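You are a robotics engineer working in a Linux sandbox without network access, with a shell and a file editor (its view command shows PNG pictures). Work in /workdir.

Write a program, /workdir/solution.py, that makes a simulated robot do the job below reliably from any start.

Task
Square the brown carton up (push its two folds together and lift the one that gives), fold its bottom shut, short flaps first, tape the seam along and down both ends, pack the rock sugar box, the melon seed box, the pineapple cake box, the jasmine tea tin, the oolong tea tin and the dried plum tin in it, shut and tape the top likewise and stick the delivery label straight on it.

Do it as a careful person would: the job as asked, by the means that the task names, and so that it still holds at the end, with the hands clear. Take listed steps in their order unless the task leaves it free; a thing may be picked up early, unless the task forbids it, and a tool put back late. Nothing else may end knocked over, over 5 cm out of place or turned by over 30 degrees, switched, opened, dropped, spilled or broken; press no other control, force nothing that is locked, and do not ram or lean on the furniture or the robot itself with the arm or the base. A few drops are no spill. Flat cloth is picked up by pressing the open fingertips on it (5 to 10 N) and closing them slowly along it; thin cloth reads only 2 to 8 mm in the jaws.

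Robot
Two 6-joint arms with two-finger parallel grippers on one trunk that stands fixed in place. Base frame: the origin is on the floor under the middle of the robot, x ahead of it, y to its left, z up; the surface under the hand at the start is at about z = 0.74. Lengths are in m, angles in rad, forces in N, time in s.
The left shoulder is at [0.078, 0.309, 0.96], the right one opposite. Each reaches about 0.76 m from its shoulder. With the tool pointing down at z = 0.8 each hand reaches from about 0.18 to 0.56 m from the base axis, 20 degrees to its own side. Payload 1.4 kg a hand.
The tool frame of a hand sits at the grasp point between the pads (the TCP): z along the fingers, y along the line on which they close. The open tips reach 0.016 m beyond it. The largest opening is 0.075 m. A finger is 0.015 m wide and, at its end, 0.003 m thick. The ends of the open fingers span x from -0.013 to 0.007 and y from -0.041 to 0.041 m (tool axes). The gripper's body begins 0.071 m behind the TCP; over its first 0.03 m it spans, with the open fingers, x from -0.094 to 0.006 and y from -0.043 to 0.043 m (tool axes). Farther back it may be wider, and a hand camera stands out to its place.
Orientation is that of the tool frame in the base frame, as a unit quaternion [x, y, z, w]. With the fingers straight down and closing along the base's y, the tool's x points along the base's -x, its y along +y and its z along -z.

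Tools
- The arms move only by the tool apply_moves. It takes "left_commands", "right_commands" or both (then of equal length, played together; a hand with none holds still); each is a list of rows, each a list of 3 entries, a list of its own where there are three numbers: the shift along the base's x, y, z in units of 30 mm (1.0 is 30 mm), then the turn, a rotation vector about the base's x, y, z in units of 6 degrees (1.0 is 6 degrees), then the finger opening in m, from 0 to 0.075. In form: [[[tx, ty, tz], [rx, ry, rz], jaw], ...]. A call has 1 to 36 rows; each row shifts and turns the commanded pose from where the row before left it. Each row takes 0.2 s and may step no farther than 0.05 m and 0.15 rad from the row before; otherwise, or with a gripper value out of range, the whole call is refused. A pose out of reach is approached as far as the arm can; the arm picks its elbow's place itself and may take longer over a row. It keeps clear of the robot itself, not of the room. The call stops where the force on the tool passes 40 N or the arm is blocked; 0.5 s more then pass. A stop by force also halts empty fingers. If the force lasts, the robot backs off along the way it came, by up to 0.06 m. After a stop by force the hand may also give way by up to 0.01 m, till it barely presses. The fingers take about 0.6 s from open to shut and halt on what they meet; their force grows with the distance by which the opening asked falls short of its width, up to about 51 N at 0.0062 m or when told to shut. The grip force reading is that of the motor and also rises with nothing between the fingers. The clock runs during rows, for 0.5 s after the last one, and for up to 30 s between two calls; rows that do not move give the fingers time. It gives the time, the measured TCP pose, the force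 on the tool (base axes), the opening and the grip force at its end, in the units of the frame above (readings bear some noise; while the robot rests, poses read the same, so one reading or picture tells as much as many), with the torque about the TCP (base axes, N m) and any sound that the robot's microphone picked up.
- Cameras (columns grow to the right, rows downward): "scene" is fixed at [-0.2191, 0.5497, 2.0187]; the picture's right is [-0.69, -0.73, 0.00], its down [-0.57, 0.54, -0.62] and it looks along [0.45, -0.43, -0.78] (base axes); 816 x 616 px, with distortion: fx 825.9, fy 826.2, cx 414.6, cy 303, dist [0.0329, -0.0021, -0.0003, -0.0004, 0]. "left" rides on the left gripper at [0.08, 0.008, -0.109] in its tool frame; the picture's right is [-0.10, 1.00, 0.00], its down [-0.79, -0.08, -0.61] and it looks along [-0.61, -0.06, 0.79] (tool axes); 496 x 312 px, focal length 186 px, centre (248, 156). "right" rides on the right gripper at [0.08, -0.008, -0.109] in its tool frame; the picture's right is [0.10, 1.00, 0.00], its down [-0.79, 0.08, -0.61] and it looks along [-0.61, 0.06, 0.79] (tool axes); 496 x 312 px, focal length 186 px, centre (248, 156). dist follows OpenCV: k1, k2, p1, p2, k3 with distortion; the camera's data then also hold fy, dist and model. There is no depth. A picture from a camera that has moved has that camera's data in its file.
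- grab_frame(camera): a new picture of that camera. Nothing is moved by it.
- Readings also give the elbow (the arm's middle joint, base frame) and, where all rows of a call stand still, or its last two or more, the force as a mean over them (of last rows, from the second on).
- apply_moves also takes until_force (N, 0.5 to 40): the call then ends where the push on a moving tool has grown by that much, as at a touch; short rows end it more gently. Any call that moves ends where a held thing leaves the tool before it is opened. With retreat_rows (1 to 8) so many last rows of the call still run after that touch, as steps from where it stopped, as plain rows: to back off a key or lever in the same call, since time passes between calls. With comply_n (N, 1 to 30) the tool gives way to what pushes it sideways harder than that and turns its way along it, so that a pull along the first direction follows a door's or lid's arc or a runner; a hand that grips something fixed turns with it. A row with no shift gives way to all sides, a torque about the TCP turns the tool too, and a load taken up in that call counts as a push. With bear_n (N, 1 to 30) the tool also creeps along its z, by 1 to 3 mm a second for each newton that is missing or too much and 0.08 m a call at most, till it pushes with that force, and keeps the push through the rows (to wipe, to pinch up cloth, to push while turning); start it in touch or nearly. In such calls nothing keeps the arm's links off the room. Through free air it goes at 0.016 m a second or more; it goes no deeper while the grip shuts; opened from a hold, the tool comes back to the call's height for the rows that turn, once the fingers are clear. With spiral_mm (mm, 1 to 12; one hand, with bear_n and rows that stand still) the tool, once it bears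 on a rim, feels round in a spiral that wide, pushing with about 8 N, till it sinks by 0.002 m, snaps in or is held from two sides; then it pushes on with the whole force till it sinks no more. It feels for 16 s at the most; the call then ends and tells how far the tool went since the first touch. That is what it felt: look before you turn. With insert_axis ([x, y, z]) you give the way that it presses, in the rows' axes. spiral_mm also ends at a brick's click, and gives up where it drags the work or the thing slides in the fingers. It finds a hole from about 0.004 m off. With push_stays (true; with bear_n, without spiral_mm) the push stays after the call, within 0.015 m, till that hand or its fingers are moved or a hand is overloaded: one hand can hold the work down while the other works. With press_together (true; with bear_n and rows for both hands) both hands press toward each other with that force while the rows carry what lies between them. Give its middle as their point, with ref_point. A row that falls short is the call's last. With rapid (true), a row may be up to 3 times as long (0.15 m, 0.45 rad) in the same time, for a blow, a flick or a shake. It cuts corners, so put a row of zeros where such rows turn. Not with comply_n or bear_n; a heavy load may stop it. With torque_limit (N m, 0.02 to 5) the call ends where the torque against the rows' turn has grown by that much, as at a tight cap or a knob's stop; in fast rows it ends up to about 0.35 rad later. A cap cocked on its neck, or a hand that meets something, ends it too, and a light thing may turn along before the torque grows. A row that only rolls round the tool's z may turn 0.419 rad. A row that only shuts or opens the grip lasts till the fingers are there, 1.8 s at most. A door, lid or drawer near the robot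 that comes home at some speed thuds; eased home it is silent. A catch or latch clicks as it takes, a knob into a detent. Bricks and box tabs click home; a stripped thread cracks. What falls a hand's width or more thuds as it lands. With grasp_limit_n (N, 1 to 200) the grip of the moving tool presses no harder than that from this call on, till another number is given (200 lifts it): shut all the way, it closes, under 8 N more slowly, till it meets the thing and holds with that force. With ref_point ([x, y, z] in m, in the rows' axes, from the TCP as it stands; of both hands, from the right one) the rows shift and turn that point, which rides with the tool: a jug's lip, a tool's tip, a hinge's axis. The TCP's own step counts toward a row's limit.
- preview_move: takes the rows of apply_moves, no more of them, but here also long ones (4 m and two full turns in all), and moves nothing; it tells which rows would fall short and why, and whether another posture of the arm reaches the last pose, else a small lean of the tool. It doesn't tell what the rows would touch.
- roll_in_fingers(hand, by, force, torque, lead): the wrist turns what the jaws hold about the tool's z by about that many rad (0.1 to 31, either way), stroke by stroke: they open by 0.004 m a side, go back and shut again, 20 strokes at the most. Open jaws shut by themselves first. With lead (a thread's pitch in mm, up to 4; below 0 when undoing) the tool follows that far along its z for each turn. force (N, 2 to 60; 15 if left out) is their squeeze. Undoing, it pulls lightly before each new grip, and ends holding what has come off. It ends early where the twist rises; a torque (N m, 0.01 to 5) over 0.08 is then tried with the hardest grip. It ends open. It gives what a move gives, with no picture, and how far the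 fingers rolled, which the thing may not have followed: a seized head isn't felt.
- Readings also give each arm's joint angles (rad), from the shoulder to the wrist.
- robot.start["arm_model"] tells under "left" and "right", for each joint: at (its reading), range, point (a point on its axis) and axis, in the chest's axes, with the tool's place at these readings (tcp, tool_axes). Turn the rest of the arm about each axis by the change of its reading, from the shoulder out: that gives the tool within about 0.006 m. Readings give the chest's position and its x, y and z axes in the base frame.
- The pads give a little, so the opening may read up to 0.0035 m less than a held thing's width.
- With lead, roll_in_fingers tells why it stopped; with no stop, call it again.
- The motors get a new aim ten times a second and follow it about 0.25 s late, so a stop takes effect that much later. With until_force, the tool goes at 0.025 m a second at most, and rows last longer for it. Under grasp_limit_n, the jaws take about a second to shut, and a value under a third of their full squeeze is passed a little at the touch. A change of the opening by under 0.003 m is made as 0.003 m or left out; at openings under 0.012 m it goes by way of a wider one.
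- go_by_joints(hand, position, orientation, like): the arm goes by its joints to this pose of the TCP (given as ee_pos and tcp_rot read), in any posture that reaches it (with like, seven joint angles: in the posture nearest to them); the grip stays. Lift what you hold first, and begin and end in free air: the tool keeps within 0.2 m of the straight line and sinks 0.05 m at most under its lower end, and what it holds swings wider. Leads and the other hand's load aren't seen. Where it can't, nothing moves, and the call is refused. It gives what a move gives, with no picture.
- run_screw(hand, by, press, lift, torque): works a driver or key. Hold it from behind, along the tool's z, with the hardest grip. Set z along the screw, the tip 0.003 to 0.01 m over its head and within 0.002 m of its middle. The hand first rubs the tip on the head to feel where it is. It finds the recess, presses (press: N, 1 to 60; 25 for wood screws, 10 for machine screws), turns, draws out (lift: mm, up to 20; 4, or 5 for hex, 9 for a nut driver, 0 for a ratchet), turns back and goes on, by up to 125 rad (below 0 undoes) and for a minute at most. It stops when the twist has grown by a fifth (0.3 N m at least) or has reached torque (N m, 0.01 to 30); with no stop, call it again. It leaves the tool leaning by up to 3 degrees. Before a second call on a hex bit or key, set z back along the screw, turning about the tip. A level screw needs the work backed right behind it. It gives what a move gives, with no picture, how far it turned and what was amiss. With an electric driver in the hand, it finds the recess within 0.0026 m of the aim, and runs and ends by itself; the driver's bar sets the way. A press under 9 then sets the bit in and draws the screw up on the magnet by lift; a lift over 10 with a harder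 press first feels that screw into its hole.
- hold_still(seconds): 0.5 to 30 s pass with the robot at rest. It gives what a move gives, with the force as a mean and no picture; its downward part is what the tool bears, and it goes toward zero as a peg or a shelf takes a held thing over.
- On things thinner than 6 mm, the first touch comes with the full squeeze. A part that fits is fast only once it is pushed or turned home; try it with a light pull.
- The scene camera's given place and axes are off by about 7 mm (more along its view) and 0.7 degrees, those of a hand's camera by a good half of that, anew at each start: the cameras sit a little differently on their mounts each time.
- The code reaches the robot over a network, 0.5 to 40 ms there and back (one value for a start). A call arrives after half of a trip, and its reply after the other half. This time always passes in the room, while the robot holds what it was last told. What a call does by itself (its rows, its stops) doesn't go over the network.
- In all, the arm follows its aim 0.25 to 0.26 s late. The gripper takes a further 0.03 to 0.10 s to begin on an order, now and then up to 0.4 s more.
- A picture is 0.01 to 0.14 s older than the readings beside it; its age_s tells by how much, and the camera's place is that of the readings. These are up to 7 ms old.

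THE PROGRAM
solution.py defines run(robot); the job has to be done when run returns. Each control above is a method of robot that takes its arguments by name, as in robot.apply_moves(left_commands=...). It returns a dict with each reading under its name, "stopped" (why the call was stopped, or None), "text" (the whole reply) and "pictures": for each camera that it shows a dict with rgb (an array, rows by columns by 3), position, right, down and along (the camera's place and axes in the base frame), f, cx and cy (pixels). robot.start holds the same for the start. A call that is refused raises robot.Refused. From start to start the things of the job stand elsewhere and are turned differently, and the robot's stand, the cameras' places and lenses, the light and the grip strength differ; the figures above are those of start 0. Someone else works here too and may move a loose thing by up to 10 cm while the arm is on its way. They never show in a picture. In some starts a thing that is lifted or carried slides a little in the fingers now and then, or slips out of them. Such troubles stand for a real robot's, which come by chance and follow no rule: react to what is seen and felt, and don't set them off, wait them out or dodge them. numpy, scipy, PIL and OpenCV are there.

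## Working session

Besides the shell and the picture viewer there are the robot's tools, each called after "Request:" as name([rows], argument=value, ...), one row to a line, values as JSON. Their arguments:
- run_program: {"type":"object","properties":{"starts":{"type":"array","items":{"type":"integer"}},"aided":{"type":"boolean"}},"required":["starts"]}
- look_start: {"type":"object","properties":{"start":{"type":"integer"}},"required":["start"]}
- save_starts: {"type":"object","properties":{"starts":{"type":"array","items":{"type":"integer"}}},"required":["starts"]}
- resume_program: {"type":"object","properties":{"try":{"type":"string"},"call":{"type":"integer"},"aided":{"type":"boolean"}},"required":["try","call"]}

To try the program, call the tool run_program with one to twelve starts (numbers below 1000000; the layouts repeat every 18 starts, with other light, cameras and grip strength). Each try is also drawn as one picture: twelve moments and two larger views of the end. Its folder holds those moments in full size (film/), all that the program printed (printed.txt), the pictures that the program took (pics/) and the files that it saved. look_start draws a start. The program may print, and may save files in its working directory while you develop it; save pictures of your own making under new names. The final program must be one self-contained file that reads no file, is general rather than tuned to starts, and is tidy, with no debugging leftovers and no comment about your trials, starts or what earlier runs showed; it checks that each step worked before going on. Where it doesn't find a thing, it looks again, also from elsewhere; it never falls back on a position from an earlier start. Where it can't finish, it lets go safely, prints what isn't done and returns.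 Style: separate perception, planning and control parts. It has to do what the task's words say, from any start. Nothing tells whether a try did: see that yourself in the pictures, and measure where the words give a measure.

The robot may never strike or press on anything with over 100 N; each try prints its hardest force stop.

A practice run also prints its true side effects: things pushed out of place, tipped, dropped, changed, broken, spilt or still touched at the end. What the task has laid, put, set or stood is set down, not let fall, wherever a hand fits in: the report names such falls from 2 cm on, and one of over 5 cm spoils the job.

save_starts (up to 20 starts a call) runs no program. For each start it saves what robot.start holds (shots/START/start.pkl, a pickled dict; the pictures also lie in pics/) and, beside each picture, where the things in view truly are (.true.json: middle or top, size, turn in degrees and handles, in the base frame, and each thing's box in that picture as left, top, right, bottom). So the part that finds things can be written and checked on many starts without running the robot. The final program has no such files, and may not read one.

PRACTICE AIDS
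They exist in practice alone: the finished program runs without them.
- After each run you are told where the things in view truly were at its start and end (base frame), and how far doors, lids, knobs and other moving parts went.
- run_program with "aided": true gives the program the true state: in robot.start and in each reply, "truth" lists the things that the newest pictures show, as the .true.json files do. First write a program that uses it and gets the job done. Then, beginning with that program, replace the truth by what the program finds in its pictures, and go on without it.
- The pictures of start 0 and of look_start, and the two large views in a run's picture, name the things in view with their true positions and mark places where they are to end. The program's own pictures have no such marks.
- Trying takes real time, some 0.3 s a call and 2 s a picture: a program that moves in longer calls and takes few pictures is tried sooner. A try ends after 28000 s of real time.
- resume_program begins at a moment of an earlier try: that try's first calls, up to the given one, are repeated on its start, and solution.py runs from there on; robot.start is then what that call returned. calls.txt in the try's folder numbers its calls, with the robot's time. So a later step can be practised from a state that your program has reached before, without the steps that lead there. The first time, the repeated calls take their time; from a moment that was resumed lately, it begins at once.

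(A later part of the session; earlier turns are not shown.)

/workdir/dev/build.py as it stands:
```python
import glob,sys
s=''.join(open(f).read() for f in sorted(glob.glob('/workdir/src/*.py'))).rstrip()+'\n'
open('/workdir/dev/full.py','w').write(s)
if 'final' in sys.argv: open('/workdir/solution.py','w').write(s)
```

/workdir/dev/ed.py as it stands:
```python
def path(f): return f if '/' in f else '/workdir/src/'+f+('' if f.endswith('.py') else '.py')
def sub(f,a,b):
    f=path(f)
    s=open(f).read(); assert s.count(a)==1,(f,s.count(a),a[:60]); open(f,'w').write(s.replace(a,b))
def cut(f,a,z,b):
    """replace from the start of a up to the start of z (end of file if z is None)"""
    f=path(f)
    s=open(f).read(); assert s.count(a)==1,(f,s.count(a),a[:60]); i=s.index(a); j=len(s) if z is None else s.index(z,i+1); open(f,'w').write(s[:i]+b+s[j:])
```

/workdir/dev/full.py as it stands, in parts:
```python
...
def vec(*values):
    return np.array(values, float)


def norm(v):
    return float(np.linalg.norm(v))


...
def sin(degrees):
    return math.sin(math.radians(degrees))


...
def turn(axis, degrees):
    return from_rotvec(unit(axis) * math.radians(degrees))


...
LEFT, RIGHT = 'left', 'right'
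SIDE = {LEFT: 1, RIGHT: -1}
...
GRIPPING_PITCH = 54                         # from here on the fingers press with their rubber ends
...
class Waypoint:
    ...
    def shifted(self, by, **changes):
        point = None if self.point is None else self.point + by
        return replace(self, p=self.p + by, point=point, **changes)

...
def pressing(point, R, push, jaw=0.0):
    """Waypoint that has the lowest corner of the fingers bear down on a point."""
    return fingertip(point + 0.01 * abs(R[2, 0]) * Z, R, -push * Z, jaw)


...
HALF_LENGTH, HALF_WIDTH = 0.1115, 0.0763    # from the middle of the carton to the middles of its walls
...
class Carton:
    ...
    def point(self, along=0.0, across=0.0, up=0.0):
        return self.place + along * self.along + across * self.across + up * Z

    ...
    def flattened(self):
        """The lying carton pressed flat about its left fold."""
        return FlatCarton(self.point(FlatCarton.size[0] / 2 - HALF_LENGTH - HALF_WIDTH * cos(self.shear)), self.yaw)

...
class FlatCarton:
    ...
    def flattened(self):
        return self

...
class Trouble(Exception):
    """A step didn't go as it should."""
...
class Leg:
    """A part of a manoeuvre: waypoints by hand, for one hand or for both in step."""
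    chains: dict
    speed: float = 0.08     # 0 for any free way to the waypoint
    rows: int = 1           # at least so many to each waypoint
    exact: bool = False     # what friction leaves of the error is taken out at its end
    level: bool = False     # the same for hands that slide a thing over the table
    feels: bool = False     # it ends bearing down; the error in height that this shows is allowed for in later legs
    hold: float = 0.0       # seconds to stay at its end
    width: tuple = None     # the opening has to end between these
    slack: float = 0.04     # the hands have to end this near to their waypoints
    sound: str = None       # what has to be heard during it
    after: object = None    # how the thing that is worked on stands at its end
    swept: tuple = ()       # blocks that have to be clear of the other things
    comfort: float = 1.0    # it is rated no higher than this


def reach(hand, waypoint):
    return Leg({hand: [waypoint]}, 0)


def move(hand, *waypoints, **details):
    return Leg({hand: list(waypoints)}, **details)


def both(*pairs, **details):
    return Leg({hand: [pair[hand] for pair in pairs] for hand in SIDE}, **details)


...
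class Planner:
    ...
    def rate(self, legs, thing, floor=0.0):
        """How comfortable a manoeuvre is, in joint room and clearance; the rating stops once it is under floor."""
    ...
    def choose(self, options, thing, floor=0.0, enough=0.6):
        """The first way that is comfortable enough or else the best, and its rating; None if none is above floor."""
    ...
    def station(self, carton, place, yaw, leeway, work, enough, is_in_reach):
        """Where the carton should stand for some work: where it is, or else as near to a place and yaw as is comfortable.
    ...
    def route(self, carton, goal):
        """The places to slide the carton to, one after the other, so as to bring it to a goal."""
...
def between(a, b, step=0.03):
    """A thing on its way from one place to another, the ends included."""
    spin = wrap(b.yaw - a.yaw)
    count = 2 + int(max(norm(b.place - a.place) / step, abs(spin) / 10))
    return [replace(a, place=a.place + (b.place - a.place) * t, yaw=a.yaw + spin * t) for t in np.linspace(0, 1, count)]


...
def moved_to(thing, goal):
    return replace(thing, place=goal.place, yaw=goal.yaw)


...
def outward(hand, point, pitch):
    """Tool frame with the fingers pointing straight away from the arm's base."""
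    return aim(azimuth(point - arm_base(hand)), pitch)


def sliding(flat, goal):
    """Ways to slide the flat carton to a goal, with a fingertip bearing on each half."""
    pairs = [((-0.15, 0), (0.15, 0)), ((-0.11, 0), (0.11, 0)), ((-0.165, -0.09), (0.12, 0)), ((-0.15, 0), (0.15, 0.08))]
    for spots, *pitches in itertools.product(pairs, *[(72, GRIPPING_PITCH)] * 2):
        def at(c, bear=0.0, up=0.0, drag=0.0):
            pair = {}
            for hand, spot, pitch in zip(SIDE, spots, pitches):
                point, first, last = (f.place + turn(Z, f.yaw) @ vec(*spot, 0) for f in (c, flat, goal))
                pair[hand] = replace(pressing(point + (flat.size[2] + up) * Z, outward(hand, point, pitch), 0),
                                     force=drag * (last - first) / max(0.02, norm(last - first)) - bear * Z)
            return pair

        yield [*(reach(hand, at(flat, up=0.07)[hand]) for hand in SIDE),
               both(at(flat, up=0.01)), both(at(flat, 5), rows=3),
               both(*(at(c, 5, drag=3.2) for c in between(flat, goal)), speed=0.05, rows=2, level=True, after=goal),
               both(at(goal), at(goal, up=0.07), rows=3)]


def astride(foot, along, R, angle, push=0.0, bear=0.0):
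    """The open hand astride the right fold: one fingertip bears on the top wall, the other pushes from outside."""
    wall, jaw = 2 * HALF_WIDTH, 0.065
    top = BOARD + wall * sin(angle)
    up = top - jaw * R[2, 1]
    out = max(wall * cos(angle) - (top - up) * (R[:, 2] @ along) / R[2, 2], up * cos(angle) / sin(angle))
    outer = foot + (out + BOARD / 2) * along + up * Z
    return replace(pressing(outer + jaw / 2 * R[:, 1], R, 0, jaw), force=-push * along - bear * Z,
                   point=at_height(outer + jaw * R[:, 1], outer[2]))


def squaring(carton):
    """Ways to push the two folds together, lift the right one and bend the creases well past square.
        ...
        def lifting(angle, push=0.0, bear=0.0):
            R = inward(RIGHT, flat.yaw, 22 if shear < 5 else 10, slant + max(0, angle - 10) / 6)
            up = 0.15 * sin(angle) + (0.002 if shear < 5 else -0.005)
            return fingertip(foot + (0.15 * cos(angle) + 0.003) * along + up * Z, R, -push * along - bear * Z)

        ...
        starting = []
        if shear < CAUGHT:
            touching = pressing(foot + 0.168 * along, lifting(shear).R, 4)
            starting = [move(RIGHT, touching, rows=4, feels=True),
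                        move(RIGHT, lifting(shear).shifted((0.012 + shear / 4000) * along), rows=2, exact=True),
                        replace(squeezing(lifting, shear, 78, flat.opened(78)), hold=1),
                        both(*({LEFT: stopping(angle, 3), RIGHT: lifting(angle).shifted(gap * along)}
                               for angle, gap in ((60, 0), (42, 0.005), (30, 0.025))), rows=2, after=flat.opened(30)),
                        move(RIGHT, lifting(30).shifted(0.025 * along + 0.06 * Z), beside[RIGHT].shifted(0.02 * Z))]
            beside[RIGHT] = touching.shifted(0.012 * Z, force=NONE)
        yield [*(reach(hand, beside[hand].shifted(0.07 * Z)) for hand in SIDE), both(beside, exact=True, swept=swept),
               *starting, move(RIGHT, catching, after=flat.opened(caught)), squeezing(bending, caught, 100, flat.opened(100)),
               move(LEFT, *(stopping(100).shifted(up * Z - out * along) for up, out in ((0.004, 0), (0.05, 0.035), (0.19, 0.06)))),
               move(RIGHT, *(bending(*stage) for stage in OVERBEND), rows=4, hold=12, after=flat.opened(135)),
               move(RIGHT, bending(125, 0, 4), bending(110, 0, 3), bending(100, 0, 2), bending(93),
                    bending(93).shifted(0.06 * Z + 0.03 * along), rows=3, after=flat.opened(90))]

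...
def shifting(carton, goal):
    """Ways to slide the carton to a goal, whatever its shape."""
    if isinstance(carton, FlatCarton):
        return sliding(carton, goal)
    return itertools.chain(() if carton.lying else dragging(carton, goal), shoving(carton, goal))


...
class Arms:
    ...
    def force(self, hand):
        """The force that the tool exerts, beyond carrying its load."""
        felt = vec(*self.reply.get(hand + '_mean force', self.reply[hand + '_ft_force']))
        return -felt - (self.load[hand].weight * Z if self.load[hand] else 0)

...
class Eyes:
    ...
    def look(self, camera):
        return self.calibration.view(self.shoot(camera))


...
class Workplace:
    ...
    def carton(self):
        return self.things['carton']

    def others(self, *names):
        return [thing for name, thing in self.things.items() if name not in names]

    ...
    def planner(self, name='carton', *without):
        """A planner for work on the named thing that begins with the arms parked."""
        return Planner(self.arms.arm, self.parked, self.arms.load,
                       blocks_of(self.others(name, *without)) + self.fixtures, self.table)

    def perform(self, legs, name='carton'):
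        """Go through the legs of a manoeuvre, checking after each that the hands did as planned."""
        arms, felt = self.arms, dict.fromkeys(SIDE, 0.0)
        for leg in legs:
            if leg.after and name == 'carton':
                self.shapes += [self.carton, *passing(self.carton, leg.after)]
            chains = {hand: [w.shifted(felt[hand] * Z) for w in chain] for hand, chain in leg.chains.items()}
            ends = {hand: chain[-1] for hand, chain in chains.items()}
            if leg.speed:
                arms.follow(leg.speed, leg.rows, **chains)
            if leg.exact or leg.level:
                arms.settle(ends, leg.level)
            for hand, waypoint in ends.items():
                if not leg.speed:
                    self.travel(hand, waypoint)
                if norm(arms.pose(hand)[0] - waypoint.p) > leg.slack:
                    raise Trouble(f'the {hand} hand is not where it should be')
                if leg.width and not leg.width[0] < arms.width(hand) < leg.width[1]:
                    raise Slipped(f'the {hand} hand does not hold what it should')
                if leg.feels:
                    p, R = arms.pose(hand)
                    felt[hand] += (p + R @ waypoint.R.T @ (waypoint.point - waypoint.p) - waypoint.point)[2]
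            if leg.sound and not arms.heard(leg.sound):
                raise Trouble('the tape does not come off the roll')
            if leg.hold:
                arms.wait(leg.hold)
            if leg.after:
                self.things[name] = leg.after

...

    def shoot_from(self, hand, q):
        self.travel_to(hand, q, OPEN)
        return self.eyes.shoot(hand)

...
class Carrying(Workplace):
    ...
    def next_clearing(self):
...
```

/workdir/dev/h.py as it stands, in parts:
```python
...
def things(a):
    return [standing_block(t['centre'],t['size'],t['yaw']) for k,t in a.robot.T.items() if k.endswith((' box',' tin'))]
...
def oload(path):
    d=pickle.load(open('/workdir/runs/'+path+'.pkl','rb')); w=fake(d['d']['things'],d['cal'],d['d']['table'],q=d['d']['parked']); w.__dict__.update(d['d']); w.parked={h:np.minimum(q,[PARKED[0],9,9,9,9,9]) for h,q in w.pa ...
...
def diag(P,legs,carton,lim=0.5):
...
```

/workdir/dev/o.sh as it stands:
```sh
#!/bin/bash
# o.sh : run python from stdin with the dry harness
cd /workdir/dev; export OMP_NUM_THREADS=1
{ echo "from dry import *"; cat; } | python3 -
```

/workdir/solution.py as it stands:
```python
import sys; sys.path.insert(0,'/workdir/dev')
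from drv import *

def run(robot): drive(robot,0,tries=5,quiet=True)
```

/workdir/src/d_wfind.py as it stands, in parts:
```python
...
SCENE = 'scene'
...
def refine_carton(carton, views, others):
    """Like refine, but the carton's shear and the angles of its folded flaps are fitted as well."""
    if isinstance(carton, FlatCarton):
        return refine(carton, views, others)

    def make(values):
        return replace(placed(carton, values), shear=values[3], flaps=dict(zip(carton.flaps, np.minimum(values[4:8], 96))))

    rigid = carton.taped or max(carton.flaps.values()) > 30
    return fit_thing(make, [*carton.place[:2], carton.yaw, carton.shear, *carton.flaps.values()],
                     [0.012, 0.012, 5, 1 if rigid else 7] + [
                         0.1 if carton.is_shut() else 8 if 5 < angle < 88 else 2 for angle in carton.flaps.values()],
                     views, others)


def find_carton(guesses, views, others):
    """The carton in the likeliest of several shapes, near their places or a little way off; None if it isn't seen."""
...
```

```bash
cd /workdir; dev/o.sh <<'E'
w=oload('118_start68/0'); c=w.carton; print(c.place,c.yaw)
w=oload('118_start68/trouble')
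c=w.carton
P=w.planner()
s=P.station(c,MIDDLE-0.02*Y,-96,20,lambda c:[(squaring(c),c)],0.4,P.can_slide)
R=P.route(c,s); print([(r.place,r.yaw) for r in R])
opts=list(shifting(c,moved_to(c,R[0])))
for i,l in enumerate(opts): print(i,round(P.rate(l,c,-1),2),end='; ')
legs,r=P.choose(opts,c,0); print(r); diag(P,legs,c,0.6)
for h in SIDE: print(h,[ (x.point.round(3),x.force.round(1), x.R[:,2].round(2)) for x in legs[4].chains[h]][::3])
E
python3 - <<'E'
import cv2,numpy as np,glob
fs=sorted(glob.glob('/workdir/runs/118_start68/film/*.png')); print(fs)
ims=[cv2.imread(f)[40:360,100:600] for f in fs[3:12]]
cv2.imwrite('/workdir/v/a.png',np.vstack([np.hstack(ims[i:i+3]) for i in (0,3,6)]))
E
```

```text
[ 0.349 -0.303  0.74 ] -91.51501269246104
[(array([ 0.36 , -0.195,  0.74 ]), np.float64(-96.0))]
0 0.81; 1 0.94; 2 -0.34; 3 -0.98; 4 0.81; 5 0.94; 6 -0.34; 7 -0.98; 8 0.81; 9 0.94; 10 -0.34; 11 -0.98; 12 -0.39; 13 -0.39; 14 -0.39; 15 -0.98; 0.8143425466128223
left [(array([ 0.374, -0.065,  0.752]), array([0., 0., 0.]), array([ 0.22, -0.6 , -0.77]))]
right [(array([ 0.346, -0.325,  0.766]), array([0., 0., 0.]), array([ 0.34,  0.54, -0.77]))]
['/workdir/runs/118_start68/film/00_0s.png', '/workdir/runs/118_start68/film/01_55s.png', '/workdir/runs/118_start68/film/02_107s.png', '/workdir/runs/118_start68/film/03_178s.png', '/workdir/runs/118_start68/film/04_252s.png', '/workdir/runs/118_start68/film/05_350s.png', '/workdir/runs/118_start68/film/06_414s.png', '/workdir/runs/118_start68/film/07_468s.png', '/workdir/runs/118_start68/film/08_504s.png', '/workdir/runs/118_start68/film/09_560s.png', '/workdir/runs/118_start68/film/10_599s.png', '/workdir/runs/118_start68/film/11_681s.png']
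```

View /workdir/v/a.png

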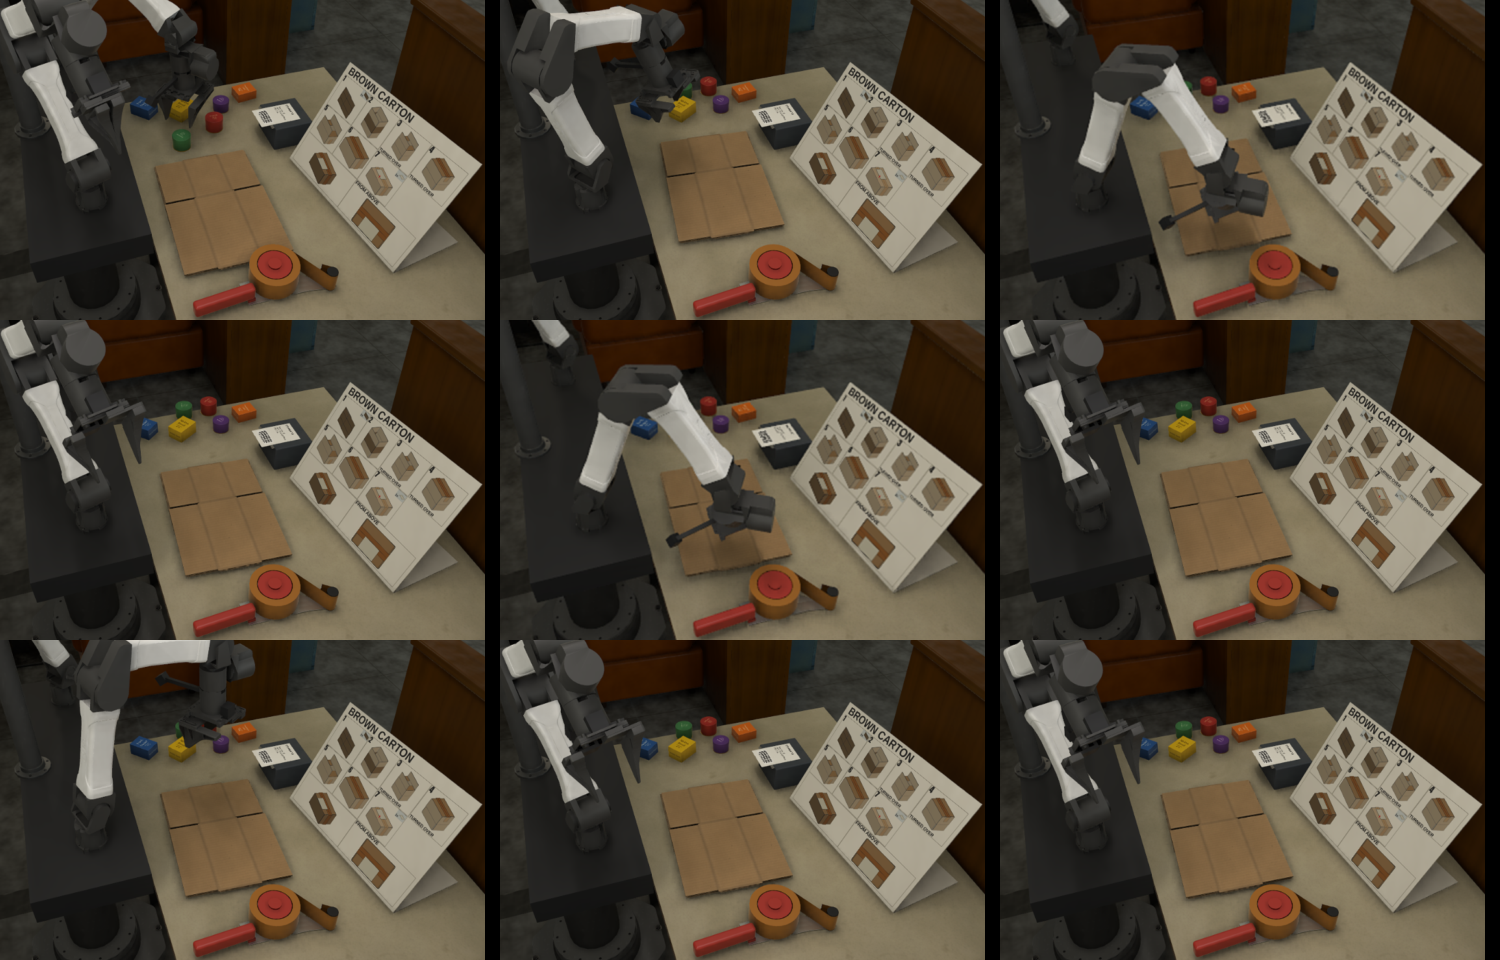

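```bash
cd /workdir; dev/o.sh <<'E'
w=oload('118_start68/trouble'); print(w.carton)
E
cat src/c_things.py; grep -n "def find_carton" -B2 -A45 src/d_wfind.py
```

```text
Carton(place=array([ 0.37 , -0.263,  0.74 ]), yaw=np.float64(-94.0970416418435), lying=True, taped=False, shear=np.float64(5.282638951058991), flaps={'left': 0.0, 'right': 0.0, 'near': 0.0, 'far': 0.0})
# ======================================================================================
# Models: the things
# ======================================================================================

class Prism:
    """A convex prism about the origin, from its outline (anticlockwise) and its height along z."""

    def __init__(self, outline, height):
        n = len(outline)
        self.corners = np.array([[*p, z] for z in (-height / 2, height / 2) for p in outline])
        along = np.roll(outline, -1, axis=0) - np.asarray(outline)
        self.normals = np.array([unit(vec(d[1], -d[0], 0)) for d in along] + [-Z, Z])
        self.offsets = (self.corners @ self.normals.T).max(axis=0)
        # each edge: its two corners and its two faces
        self.edges = np.array([edge for i in range(n) for edge in (
            (i, (i + 1) % n, i, n), (n + i, n + (i + 1) % n, i, n + 1), (i, n + i, i, (i - 1) % n))])


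@functools.cache
def cuboid(x, y, z):
    return Prism([(-x / 2, -y / 2), (x / 2, -y / 2), (x / 2, y / 2), (-x / 2, y / 2)], z)


@functools.cache
def cylinder(diameter, height):
    return Prism([0.503 * diameter * heading(a)[:2] for a in range(0, 360, 15)], height)


@dataclass
class Solid:
    """A prism in its place. One without a colour is not looked for, it only hides others."""
    shape: Prism
    middle: np.ndarray
    axes: np.ndarray
    colour: str = None

    def block(self):
        return Block(self.middle, self.shape.corners.max(axis=0), self.axes, len(self.shape.corners) > 8)

    def moved(self, R, p):
        return replace(self, middle=p + R @ self.middle, axes=R @ self.axes)

    def reach_of_rays(self, origin, directions):
        """How far each ray goes before it enters; infinite where it misses."""
        normals = self.shape.normals @ self.axes.T
        rate = directions @ normals.T
        crossing = (self.shape.offsets - normals @ (origin - self.middle)) / np.where(rate == 0, 1e-12, rate)
        enter = np.where(rate < 0, crossing, -np.inf).max(axis=1)
        leave = np.where(rate >= 0, crossing, np.inf).min(axis=1)
        return np.where((enter < leave) & (enter > 0), enter, np.inf)


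def solids_of(things):
    return [solid for thing in things for solid in thing.solids()]


def blocks_of(things):
    return [solid.block() for solid in solids_of(things)]


@dataclass
class Good:
    """One of the goods: place is under its middle, and its first size lies along yaw."""
    name: str
    colour: str
    size: tuple
    is_round: bool
    place: np.ndarray = None
    yaw: float = 0.0
    rolls: bool = False     # a tin on its side, which is handled like a box

    def middle(self):
        return self.place + self.size[2] / 2 * Z

    def ways_up(self):
        if self.is_round or self.rolls:
            height, diameter, _ = sorted(self.size)
            return [replace(self, size=(diameter, diameter, height), is_round=True, rolls=False),
                    replace(self, size=(height, diameter, diameter), is_round=False, rolls=True)]
        a, b, c = sorted(self.size)
        return [replace(self, size=size) for size in ((b, c, a), (a, c, b), (a, b, c))]

    def top_spots(self, share=0.7):
        """Points spread over the middle of its top."""
        spots = np.array(list(itertools.product(*[np.linspace(-share / 2, share / 2, 5)] * 2, [1]))) * self.size
        return self.place + spots @ turn(Z, self.yaw).T

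    def solids(self):
        if self.rolls:
            return [Solid(cylinder(self.size[1], self.size[0]), self.middle(), turn(Z, self.yaw) @ turn(Y, 90), self.colour)]
        shape = cylinder(*self.size[1:]) if self.is_round else cuboid(*self.size)
        return [Solid(shape, self.middle(), turn(Z, self.yaw), self.colour)]


GOODS = [Good('rock sugar box', 'blue', (0.048, 0.066, 0.036), False),
         Good('melon seed box', 'yellow', (0.05, 0.068, 0.038), False),
         Good('pineapple cake box', 'orange', (0.05, 0.062, 0.03), False),
         Good('jasmine tea tin', 'green', (0.052, 0.052, 0.04), True),
         Good('oolong tea tin', 'red', (0.052, 0.052, 0.04), True),
         Good('dried plum tin', 'purple', (0.05, 0.05, 0.034), True)]

HALF_LENGTH, HALF_WIDTH = 0.1115, 0.0763    # from the middle of the carton to the middles of its walls
BOARD, FLAP = 0.0035, 0.075
LONG_HINGE, SHORT_HINGE = 0.051, 0.047      # from the middle of the walls' height
NEAR, FAR = 'near', 'far'
SHORT_FLAPS, LONG_FLAPS = (LEFT, RIGHT), (NEAR, FAR)
UNFOLDED, SHUT = (dict.fromkeys(SHORT_FLAPS + LONG_FLAPS, angle) for angle in (0.0, 90.0))


@dataclass
class Carton:
    """The carton, with its length along yaw (to the robot's right) and place under its middle.

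    The flaps are those of the end that is worked on: it is up, or toward the robot where the carton
    lies. The other end is taped shut or has its flaps straight. Shear is 90 where it is square.
    """
    place: np.ndarray
    yaw: float
    lying: bool = False
    taped: bool = False
    shear: float = 90.0
    flaps: dict = field(default_factory=UNFOLDED.copy)

    @property
    def along(self):
        return heading(self.yaw)

    @property
    def across(self):
        return heading(self.yaw + 90)

    def point(self, along=0.0, across=0.0, up=0.0):
        return self.place + along * self.along + across * self.across + up * Z

    def axes(self):
        """Its length, its width and the way to the end that is worked on."""
        return np.column_stack([self.along, Z, -self.across] if self.lying else [self.along, self.across, Z])

    def middle(self):
        if self.lying:
            return self.point(up=HALF_WIDTH * sin(self.shear) + BOARD / 2)
        return self.point(up=LONG_HINGE + (BOARD / 2 if self.taped else FLAP))

    def is_shut(self):
        return bool(min(self.flaps.values()) > 72)

    def balance(self):
        """The centre of mass of the empty carton."""
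        return self.middle() + 0.014 * (self.taped - self.is_shut()) * self.axes()[:, 2]

    def top(self):
        """The middle of the seam once the upper flaps are shut."""
        return self.middle() + (LONG_HINGE + BOARD / 2) * Z

    def tape_spots(self):
        """For the top and for each end: points that the tape has to cover, and the way that they face."""
        parts = [(self.top() + np.linspace(-0.1, 0.1, 9)[:, None] * self.along, Z)]
        for out in (self.along, -self.along):
            parts.append((self.top() + (HALF_LENGTH + BOARD / 2) * out - np.linspace(0.012, 0.04, 5)[:, None] * Z, out))
        return parts

    def wall(self, side):
        """The middle of a wall, the way along it and the way inward."""
        length, width, end = self.axes().T
        slant = cos(self.shear) * length + sin(self.shear) * width
        offset, way = {NEAR: (-HALF_WIDTH * slant, length), FAR: (HALF_WIDTH * slant, -length),
                       LEFT: (-HALF_LENGTH * length, -slant), RIGHT: (HALF_LENGTH * length, slant)}[side]
        return self.middle() + offset, way, np.cross(end, way)

    def hinge(self, side):
        """The middle of a flap's crease, the way along it and the way inward."""
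        middle, way, inward = self.wall(side)
        return middle + (LONG_HINGE if side in LONG_FLAPS else SHORT_HINGE) * self.axes()[:, 2], way, inward

    def hull(self):
        upper = FLAP * cos(min(90, *self.flaps.values()))
        lower = 0 if self.taped else FLAP
        half = vec(HALF_LENGTH + HALF_WIDTH * abs(cos(self.shear)), HALF_WIDTH, LONG_HINGE + (upper + lower) / 2)
        return Block(self.middle() + (upper - lower) / 2 * self.axes()[:, 2], half + BOARD / 2, self.axes())

    def flattened(self):
        """The lying carton pressed flat about its left fold."""
        return FlatCarton(self.point(FlatCarton.size[0] / 2 - HALF_LENGTH - HALF_WIDTH * cos(self.shear)), self.yaw)

    def with_flaps(self, **angles):
        return replace(self, flaps={**self.flaps, **angles})

    def solids(self):
        end, solids = self.axes()[:, 2], []
        for side, angle in self.flaps.items():
            middle, way, inward = self.wall(side)
            half, hinge = (HALF_LENGTH, LONG_HINGE) if side in LONG_FLAPS else (HALF_WIDTH, SHORT_HINGE)
            solids.append(Solid(cuboid(2 * half + BOARD, 2 * hinge, BOARD), middle,
                                np.column_stack([way, end, -inward]), 'brown'))
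            for sign, fold in ((1, angle), (-1, 90 * self.taped)):
                out = sign * cos(fold) * end + sin(fold) * inward
                solids.append(Solid(cuboid(2 * half - BOARD, FLAP, BOARD), middle + sign * hinge * end + FLAP / 2 * out,
                                    np.column_stack([way, out, np.cross(way, out)]), 'brown'))
        return solids


@dataclass
class FlatCarton:
    """The carton as it comes, with its two outer folds along yaw from its middle."""
    place: np.ndarray
    yaw: float
    size = (0.37, 2 * (LONG_HINGE + FLAP), 0.01)
    lying, shear = True, 0.0

    def flattened(self):
        return self

    def fold(self, side):
        return self.place - SIDE[side] * self.size[0] / 2 * heading(self.yaw)

    def hull(self):
        return standing_block(self.place, self.size, self.yaw)

    def opened(self, shear):
        """The carton opened up about its left fold."""
        place = self.fold(LEFT) + (HALF_LENGTH + HALF_WIDTH * cos(shear)) * heading(self.yaw)
        return Carton(place, self.yaw, lying=True, shear=shear)

    def solids(self):
        return [Solid(cuboid(*self.size), self.place + self.size[2] / 2 * Z, turn(Z, self.yaw), 'brown')]


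LABEL_SIZE = (0.114, 0.076, 0.0004)
LABEL_LEVEL = TABLE + 0.075


def label_on(carton, half):
    """The label as it is to lie on one half of the shut carton."""
    return Good('label', 'white', LABEL_SIZE, False, carton.top() + half * 0.031 * carton.across, carton.yaw)


@dataclass
class Feeder:
    """The label feeder; place is under the label's middle, and yaw points away from its free end."""
    place: np.ndarray
    yaw: float
    loaded: bool = True

    def label(self):
        return Good('label', 'white', LABEL_SIZE, False, at_height(self.place, LABEL_LEVEL), self.yaw)

    def ways_up(self):
        return [self]

    def free_end(self):
        return at_height(self.place, LABEL_LEVEL) - LABEL_SIZE[0] / 2 * heading(self.yaw)

    def solids(self):
        R = turn(Z, self.yaw)
        body = Solid(cuboid(0.108, 0.119, 0.074), self.place + R @ vec(0.03, 0, 0.037), R, 'dark')
        return [body] + self.label().solids() * self.loaded


GUN_LEVEL = 0.029                           # half its thickness
GUN_ROLL, GUN_ROLLER = vec(0.0375, 0.0085, 0), vec(0.1425, -0.0515, 0)
GUN_HANDLE = vec(-0.087, -0.0185, 0)


@dataclass
class Gun:
    """The tape gun, lying on its side with its head toward yaw; flipped, it has its roll under its plate."""
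    place: np.ndarray
    yaw: float
    flipped: bool = False

    def pose(self):
        return self.place + GUN_LEVEL * Z, turn(Z, self.yaw) @ turn(X, 180 * self.flipped)

    def handle(self, along):
        p, R = self.pose()
        return p + R @ vec(along, GUN_HANDLE[1], 0)

    def ways_up(self):
        return [replace(self, flipped=flipped) for flipped in (False, True)]

    def solids(self):
        p, R = self.pose()
        parts = [(cylinder(0.108, 0.05), GUN_ROLL, 'brown'), (cylinder(0.076, 0.002), GUN_ROLL + 0.025 * Z, 'red'),
                 (cuboid(0.128, 0.022, 0.031), GUN_HANDLE, 'red'), (cylinder(0.022, 0.052), GUN_ROLLER, 'dark'),
                 (cuboid(0.06, 0.04, 0.058), vec(0.11, -0.03, 0), None)]
        return [Solid(shape, p + R @ middle, R, colour) for shape, middle, colour in parts]


127-
128-
129:def find_carton(guesses, views, others):
130-    """The carton in the likeliest of several shapes, near their places or a little way off; None if it isn't seen."""
131-    def worth(pair):
132-        """In doubt, a flap counts as less folded."""
133-        return pair[1].found * pair[1].share * (1 - 0.0006 * sum(getattr(pair[0], 'flaps', UNFOLDED).values()))
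134-
135-    found, fit = max((refine_carton(guess, views, others) for guess in guesses), key=worth)
136-    if fit.share < SURE + 0.05:
137-        moved = [refine_carton(placed(guess, values), views, others) for guess in guesses
138-                 for values in itertools.islice(likely_places(guess, views, guess.place - 0.16, guess.place + 0.16,
139-                                                              guess.yaw + np.arange(-48, 49, 8), 0.016), 1)]
140-        found, fit = max([(found, fit)] + moved, key=worth)
141-    found, fit = refine_carton(found, views, others)
142-    if isinstance(found, Carton):       # so slight a lean can't be told from none
143-        found = found.with_flaps(**{side: 0.0 for side, angle in found.flaps.items() if abs(angle) < 6})
144-    return found if fit.share > SURE and fit.spread[:2].max() < 0.002 else None
145-
146-
147-def find_label(carton, views):
148-    """The label on the carton's top; None if it isn't seen there."""
149-    label, fit = max((refine(label_on(carton, half), views, [carton], 0.015, 6) for half in (-1, 1)),
150-                     key=lambda pair: pair[1].found * pair[1].share)
151-    return label if fit.share > SURE and fit.found > 14 else None
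152-
153-
154-def in_sight(eye, spots, facing, things):
155-    """Which of the spots, on a face that looks one way, can be seen from a point."""
156-    distance = np.linalg.norm(spots - eye, axis=1)
157-    rays = (spots - eye) / distance[:, None]
158-    return np.all([rays @ facing < -0.25] + [s.reach_of_rays(eye, rays) > distance - 0.012 for s in solids_of(things)], axis=0)
159-
160-
161-def colours_at(view, spots):
162-    return view.sample(view.project(spots)[None])[0]
163-
164-
165-def colour_share(view, spots, colour, things):
166-    """How many of the spots that a view shows from above have a colour; None if it shows too few."""
167-    shown = view.shows(spots) & in_sight(view.position, spots, Z, things)
168-    return likeness(colours_at(view, spots[shown]), colour).mean() if shown.mean() > 0.3 else None
169-
170-
171-def tape_shown(view, carton, spots, facing):
172-    """Which of the spots on the carton a view shows with tape on them, which is deeper in colour than the board."""
173-    lanes = [spots + off * carton.across for off in (-0.05, -0.008, 0.008, 0.05)]
174-    depth = [chroma(colours_at(view, lane)).sum(axis=1) for lane in lanes]
```

```bash
cd /workdir; python3 - <<'E'
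import sys; sys.path.insert(0,'dev')
from ed import *
sub('d_wfind',"""    found, fit = refine_carton(found, views, others)
    if isinstance(found, Carton):       # so slight a lean can't be told from none
""","""    found, fit = refine_carton(found.flattened() if found.shear < 8 else found, views, others)
    if isinstance(found, Carton):       # so slight a lean can't be told from none
""")
cut('f1_carton','def sliding(flat, goal):','def astride','''def sliding(carton, goal):
    """Ways to slide the carton, flat or nearly so, to a goal, with a fingertip bearing on each half."""
    flat, end, high = carton.flattened(), goal.flattened(), 0.07 + 2 * HALF_WIDTH * sin(carton.shear)
    pairs = [((-0.15, 0), (0.15, 0)), ((-0.11, 0), (0.11, 0)), ((-0.165, -0.09), (0.12, 0)), ((-0.15, 0), (0.15, 0.08))]
    for spots, *pitches in itertools.product(pairs, *[(72, GRIPPING_PITCH)] * 2):
        def at(c, bear=0.0, up=0.0, drag=0.0):
            pair = {}
            for hand, spot, pitch in zip(SIDE, spots, pitches):
                point, first, last = (f.place + turn(Z, f.yaw) @ vec(*spot, 0) for f in (c, flat, end))
                pair[hand] = replace(pressing(point + (flat.size[2] + up) * Z, outward(hand, point, pitch), 0),
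                                     force=drag * (last - first) / max(0.02, norm(last - first)) - bear * Z)
            return pair

        yield [*(reach(hand, at(flat, up=high)[hand]) for hand in SIDE),
               both(at(flat, up=0.01), after=flat), both(at(flat, 5), rows=3),
               both(*(at(c, 5, drag=3.2) for c in between(flat, end)), speed=0.05, rows=2, level=True, after=end),
               both(at(end), at(end, up=high), rows=3, after=goal)]


''')
sub('f1_carton',"""    if isinstance(carton, FlatCarton):
        return sliding(carton, goal)""","""    if carton.shear < 40:
        return sliding(carton, goal)""")
sub('f1_carton',"""                        move(RIGHT, lifting(30).shifted(0.025 * along + 0.06 * Z), beside[RIGHT].shifted(0.02 * Z))]""",
"""                        move(RIGHT, lifting(30).shifted(0.025 * along + 0.06 * Z), beside[RIGHT].shifted(0.02 * Z),
                             opens=True)]""")
sub('f0_plan',"""    after: object = None """,
"""    opens: bool = False     # the carton has to be seen no longer flat at its end
    after: object = None """)
sub('h_work',"""            if leg.hold:
""","""            if leg.opens and self.lies_flat():
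                raise Trouble('the carton has not given')
            if leg.hold:
""")
sub('h_work',"""    def shoot_from(self""","""    def lies_flat(self):
        \"\"\"Whether the carton is seen to lie flat, from where the cameras are.\"\"\"
        views = [self.eyes.look(SCENE), self.eyes.look(RIGHT)]
        return isinstance(find_carton([self.carton, self.carton.flattened()], views, self.others('carton')), FlatCarton)

    def shoot_from(self""")
E
sed -n 95,128p src/d_wfind.py; python3 dev/build.py; dev/o.sh <<'E'
w=oload('118_start71/trouble')
for n,t in w.things.items(): print(n,t.place.round(3),round(t.yaw),getattr(t,'size',''))
for n,c,v,th,T in views('118_start71')[-8:]:
    print(n,c,[(k[:4],(t.place[:2]*1e3).round().astype(int).tolist(),round(t.yaw)) for k,t in th.items() if isinstance(t,Good)])
print({k:(np.round(v['centre'],3),v.get('yaw')) for k,v in T.items() if 'box' in k or 'tin' in k})
c=w.next_clearing(); print(c.good,c.hand)
E
```

```text
    """The thing near its last place or, if it has been moved, a little way off; None if it isn't seen well."""
    found, fit = refine(thing, views, others, shift, spin)
    if fit.share < 0.65:
        yaws = thing.yaw + (np.zeros(1) if isinstance(thing, Good) else np.arange(-48, 49, 8))
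        moved = search(thing, views, thing.place - 0.15, thing.place + 0.15, yaws, others)
        if moved is not None:
            found, fit = max((found, fit), refine(moved, views, others, 0.01, 5), key=lambda pair: pair[1].share)
    return found if is_sure(fit) else None


def find_fallen(thing, views, others):
    """The thing anywhere on the table, whichever way up; None if it isn't seen."""
    yaws = np.zeros(1) if isinstance(thing, Good) else np.arange(-180, 180, 12)
    found = filter(None, (search(lying, views, (0.15, -0.85), (0.9, 0.5), yaws, others, 0.015) for lying in thing.ways_up()))
    found, fit = max((refine(candidate, views, others, 0.01, 5) for candidate in found), default=(None, None),
                     key=lambda pair: pair[1].found * pair[1].share ** 2)
    return found if found and is_sure(fit) else None


def refine_carton(carton, views, others):
    """Like refine, but the carton's shear and the angles of its folded flaps are fitted as well."""
    if isinstance(carton, FlatCarton):
        return refine(carton, views, others)

    def make(values):
        return replace(placed(carton, values), shear=values[3], flaps=dict(zip(carton.flaps, np.minimum(values[4:8], 96))))

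    rigid = carton.taped or max(carton.flaps.values()) > 30
    return fit_thing(make, [*carton.place[:2], carton.yaw, carton.shear, *carton.flaps.values()],
                     [0.012, 0.012, 5, 1 if rigid else 7] + [
                         0.1 if carton.is_shut() else 8 if 5 < angle < 88 else 2 for angle in carton.flaps.values()],
                     views, others)


carton [ 0.427 -0.231  0.74 ] -91 (0.37, 0.252, 0.01)
gun [ 0.427 -0.497  0.74 ] 5 
feeder [ 0.612 -0.039  0.74 ] 1 
rock sugar box [0.552 0.236 0.74 ] -2 (0.048, 0.066, 0.036)
melon seed box [0.507 0.013 0.74 ] -36 (0.05, 0.068, 0.038)
pineapple cake box [0.402 0.003 0.74 ] 82 (0.05, 0.062, 0.03)
jasmine tea tin [0.275 0.034 0.74 ] -10 (0.052, 0.052, 0.04)
dried plum tin [0.483 0.147 0.74 ] -8 (0.05, 0.05, 0.034)
oolong tea tin [0.627 0.184 0.74 ] 11 (0.052, 0.052, 0.04)
611 left [('rock', [552, 236], -2), ('melo', [507, 13], -36), ('pine', [402, 3], 82), ('jasm', [262, 27], -10), ('drie', [483, 147], -8), ('oolo', [627, 184], 11)]
612 scene [('rock', [552, 236], -2), ('melo', [507, 13], -36), ('pine', [402, 3], 82), ('jasm', [262, 27], -10), ('drie', [483, 147], -8), ('oolo', [627, 184], 11)]
614 scene [('rock', [552, 236], -2), ('melo', [507, 13], -36), ('pine', [402, 3], 82), ('jasm', [275, 34], -10), ('drie', [483, 147], -8), ('oolo', [627, 184], 11)]
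616 left [('rock', [552, 236], -2), ('melo', [507, 13], -36), ('pine', [402, 3], 82), ('jasm', [262, 27], -10), ('drie', [483, 147], -8), ('oolo', [627, 184], 11)]
617 scene [('rock', [552, 236], -2), ('melo', [507, 13], -36), ('pine', [402, 3], 82), ('jasm', [262, 27], -10), ('drie', [483, 147], -8), ('oolo', [627, 184], 11)]
619 scene [('rock', [552, 236], -2), ('melo', [507, 13], -36), ('pine', [402, 3], 82), ('jasm', [277, 35], -10), ('drie', [483, 147], -8), ('oolo', [627, 184], 11)]
621 left [('rock', [552, 236], -2), ('melo', [507, 13], -36), ('pine', [402, 3], 82), ('jasm', [262, 27], -10), ('drie', [483, 147], -8), ('oolo', [627, 184], 11)]
622 scene [('rock', [552, 236], -2), ('melo', [507, 13], -36), ('pine', [402, 3], 82), ('jasm', [262, 27], -10), ('drie', [483, 147], -8), ('oolo', [627, 184], 11)]
{'rock sugar box': (array([0.574, 0.239, 0.758]), 177.0), 'melon seed box': (array([0.525, 0.013, 0.759]), 143.0), 'pineapple cake box': (array([0.418, 0.005, 0.755]), 82.0), 'jasmine tea tin': (array([0.275, 0.031, 0.76 ]), 61.0), 'oolong tea tin': (array([0.649, 0.185, 0.76 ]), 34.0), 'dried plum tin': (array([0.502, 0.15 , 0.757]), 132.0)}
Good(name='jasmine tea tin', colour='green', size=(0.052, 0.052, 0.04), is_round=True, place=array([0.275, 0.034, 0.74 ]), yaw=-51.009950534764265, rolls=False) left
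```

```bash
cd /workdir; head -8 runs/118_start71/log.txt | cut -c1-400; grep -n "def calibrate" -B60 -A70 src/d_wfind.py | sed -n 1,175p
```

```text
   touches lllrrr [-1.3 -1.3 -1.5 -6.8 -5.4 -5.8] -> [-1.8 -1.7 -1.9 -3.8 -3.2 -3.1] 
   before cart(-3,4,0) gun(-5,8,-0) feed(-1,4,-0) rock(1,5,-0) melo(-0,5,-0) pine(-0,5,-0) jasm(-1,7,0) drie(1,5,0) oolo(1,4,0)
0 survey call 67 cpu 32 cart(-3,2,-0) gun(-6,6,-0) feed(-1,3,-0) rock(3,3,-0) melo(0,3,-1) pine(1,4,-1) jasm(0,6,0) drie(3,4,0) oolo(2,2,0)
Trying again: the goods do not stay where they are seen.
   recover at call 86 [ 437 -151  742] y-93 t0 sh2 B 0 -0 0 0 T 0 -0 0 0
   saw [ 429 -156  740] y-91 sh0  | true [ 437 -151  742] y-93 t0 sh2 B 0 -0 0 0 T 0 -0 0 0
Trying again: the goods do not stay where they are seen.
   recover at call 114 [ 437 -151  742] y-93 t0 sh2 B 0 -0 0 0 T 0 -0 0 0
252-TOUCH_GIVE = 0.0022     # how far arm and fingertips give, unread, when they bear on the table
253-
254-
255-@dataclass
256-class Shot:
257-    """A picture with its camera as given, and the joint readings of the arm that carries it."""
258-    camera: str
259-    view: View
260-    joints: np.ndarray = None
261-
262-
263-class Calibration:
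264-    """How the arms and the cameras truly stand: eleven errors for each arm, then six for each camera."""
265-    SPREAD = np.concatenate([[0.015, 0.015, 0.015, 0.05, 0.04, 0.04, 0.004, 0.004, 0.004, 0.012, 0.012]] * 2
266-                            + [[0.0006, 0.0006, 0.001] + [0.004] * 3] * 2 + [[0.007, 0.007, 0.012] + [0.012] * 3])
267-
268-    def __init__(self, values=np.zeros(len(SPREAD))):
269-        self.values = values
270-        self.arm = {LEFT: Arm(LEFT, values[:11]), RIGHT: Arm(RIGHT, values[11:22])}
271-        self.mount = dict(zip((LEFT, RIGHT, SCENE), values[22:].reshape(3, 6)))
272-
273-    def view(self, shot):
274-        view, error = shot.view, self.mount[shot.camera]
275-        position, axes = view.position + view.axes @ error[:3], view.axes @ from_rotvec(error[3:])
276-        if shot.camera != SCENE:
277-            (p0, R0), (p, R) = ideal_pose(shot.camera, shot.joints), self.arm[shot.camera].pose(shot.joints)
278-            position, axes = p + R @ R0.T @ (position - p0), R @ R0.T @ axes
279-        return replace(view, position=position, axes=axes)
280-
281-
282-def mount_shift(shots):
283-    """How far a hand's camera sits from its given place, by the outline of the open fingers in all its pictures."""
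284-    view, s = shots[0].view, SIDE[shots[0].camera]
285-    light = np.mean([shot.view.rgb.mean(axis=2) for shot in shots], axis=0)
286-    edges = np.linspace(GRIPPER_EDGES[:, 0], GRIPPER_EDGES[:, 1], 9).reshape(-1, 3) * vec(1, s, 1)
287-    poses = [(*ideal_pose(shot.camera, shot.joints), shot.view) for shot in shots]
288-    local = np.mean([(p + edges @ R.T - seen.position) @ seen.axes for p, R, seen in poses], axis=0)
289-    pixels = (local[:, :2] / local[:, 2:]).reshape(9, -1, 2)
290-    along = np.tile(pixels[-1] - pixels[0], (9, 1))
291-    outward = s * along[:, ::-1] * vec(1, -1) / np.linalg.norm(along, axis=1, keepdims=True)
292-    shift, grid = NONE, np.array(list(itertools.product(range(-7, 8), range(-7, 8), range(-11, 12))))
293-    for step, blur in ((0.0015, 2.5), (0.0003, 1.0)):
294-        moved = local - (shift + step * grid)[:, None]
295-        pixels = moved[..., :2] / moved[..., 2:] * view.focal + view.centre
296-        blurred = replace(view, rgb=cv2.GaussianBlur(light, (0, 0), blur))
297-        contrast = blurred.sample(pixels + blur * outward) - blurred.sample(pixels - blur * outward)
298-        shift = shift + step * grid[np.sqrt(np.maximum(contrast, 0)).sum(axis=1).argmax()]
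299-    return shift
300-
301-
302-def match_freely(view, solids, pivot):
303-    """The outline of solids, matched to a picture whose camera may be well off; None if there is no match."""
304-    def scene(values):
305-        E = from_rotvec(values[3:])
306-        return [(replace(view, position=pivot + values[:3] + E @ (view.position - pivot), axes=E @ view.axes), solids)]
307-
308-    fit = fit_outlines(scene, np.zeros(6), [0.018] * 3 + [0.05] * 3, (32, 10, 4), 1500)
309-    return Outline(*scene(fit.values)[0], 3) if fit.share > 0.5 and fit.found > 25 else None
310-
311-
312:def calibrate(shots, things, touches=()):
313-    """Fit the errors of the arms and cameras, and the places of the things, to all the pictures at once.
314-
315-    Touches are hands with their joint readings while their shut fingers bore on the table.
316-    Returns the calibration, the things and how many pictures of each camera agreed.
317-    """
318-    given, size = Calibration(np.zeros_like(Calibration.SPREAD)), len(Calibration.SPREAD)
319-    for hand in SIDE:
320-        given.mount[hand][:3] = mount_shift([shot for shot in shots if shot.camera == hand])
321-    solids = solids_of(things.values())
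322-    matches = [(shot, Outline(shot.view, solids, 3) if shot.camera == SCENE else
323-                match_freely(given.view(shot), solids, ideal_pose(shot.camera, shot.joints)[0])) for shot in shots]
324-    matches = [(shot, outline) for shot, outline in matches if outline is not None]
325-
326-    def unpack(values):
327-        return Calibration(values[:size]), {name: placed(thing, pose) for (name, thing), pose
328-                                            in zip(things.items(), values[size:].reshape(-1, 3))}
329-
330-    def scene_of(chosen):
331-        def scene(values):
332-            calibration, moved = unpack(values)
333-            solids = solids_of(moved.values())
334-            return [(calibration.view(shot), solids) for shot in chosen]
335-        return scene
336-
337-    def misses(values):
338-        arm = Calibration(values[:size]).arm
339-        return [(lowest_of_tips(*arm[hand].pose(q)) - TABLE + TOUCH_GIVE) / 0.0008 for hand, q in touches]
340-
341-    guess = np.concatenate([given.values] + [[*thing.place[:2], thing.yaw] for thing in things.values()])
342-    spread = np.concatenate([Calibration.SPREAD] + [[0.03, 0.03, 10]] * len(things))
343-    used, outlines = zip(*matches)
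344-    fit = fit_outlines(scene_of(used), guess, spread, (40, 6, 3, 3), 0, outlines, misses)
345-    agreed = dict.fromkeys((LEFT, RIGHT, SCENE), 0)
346-    for shot, (view, solids) in zip(shots, scene_of(shots)(fit.values)):
347-        agreed[shot.camera] += int(Outline(view, solids, 3).share() > SURE)
348-    return *unpack(fit.values), agreed
349-
350-
```

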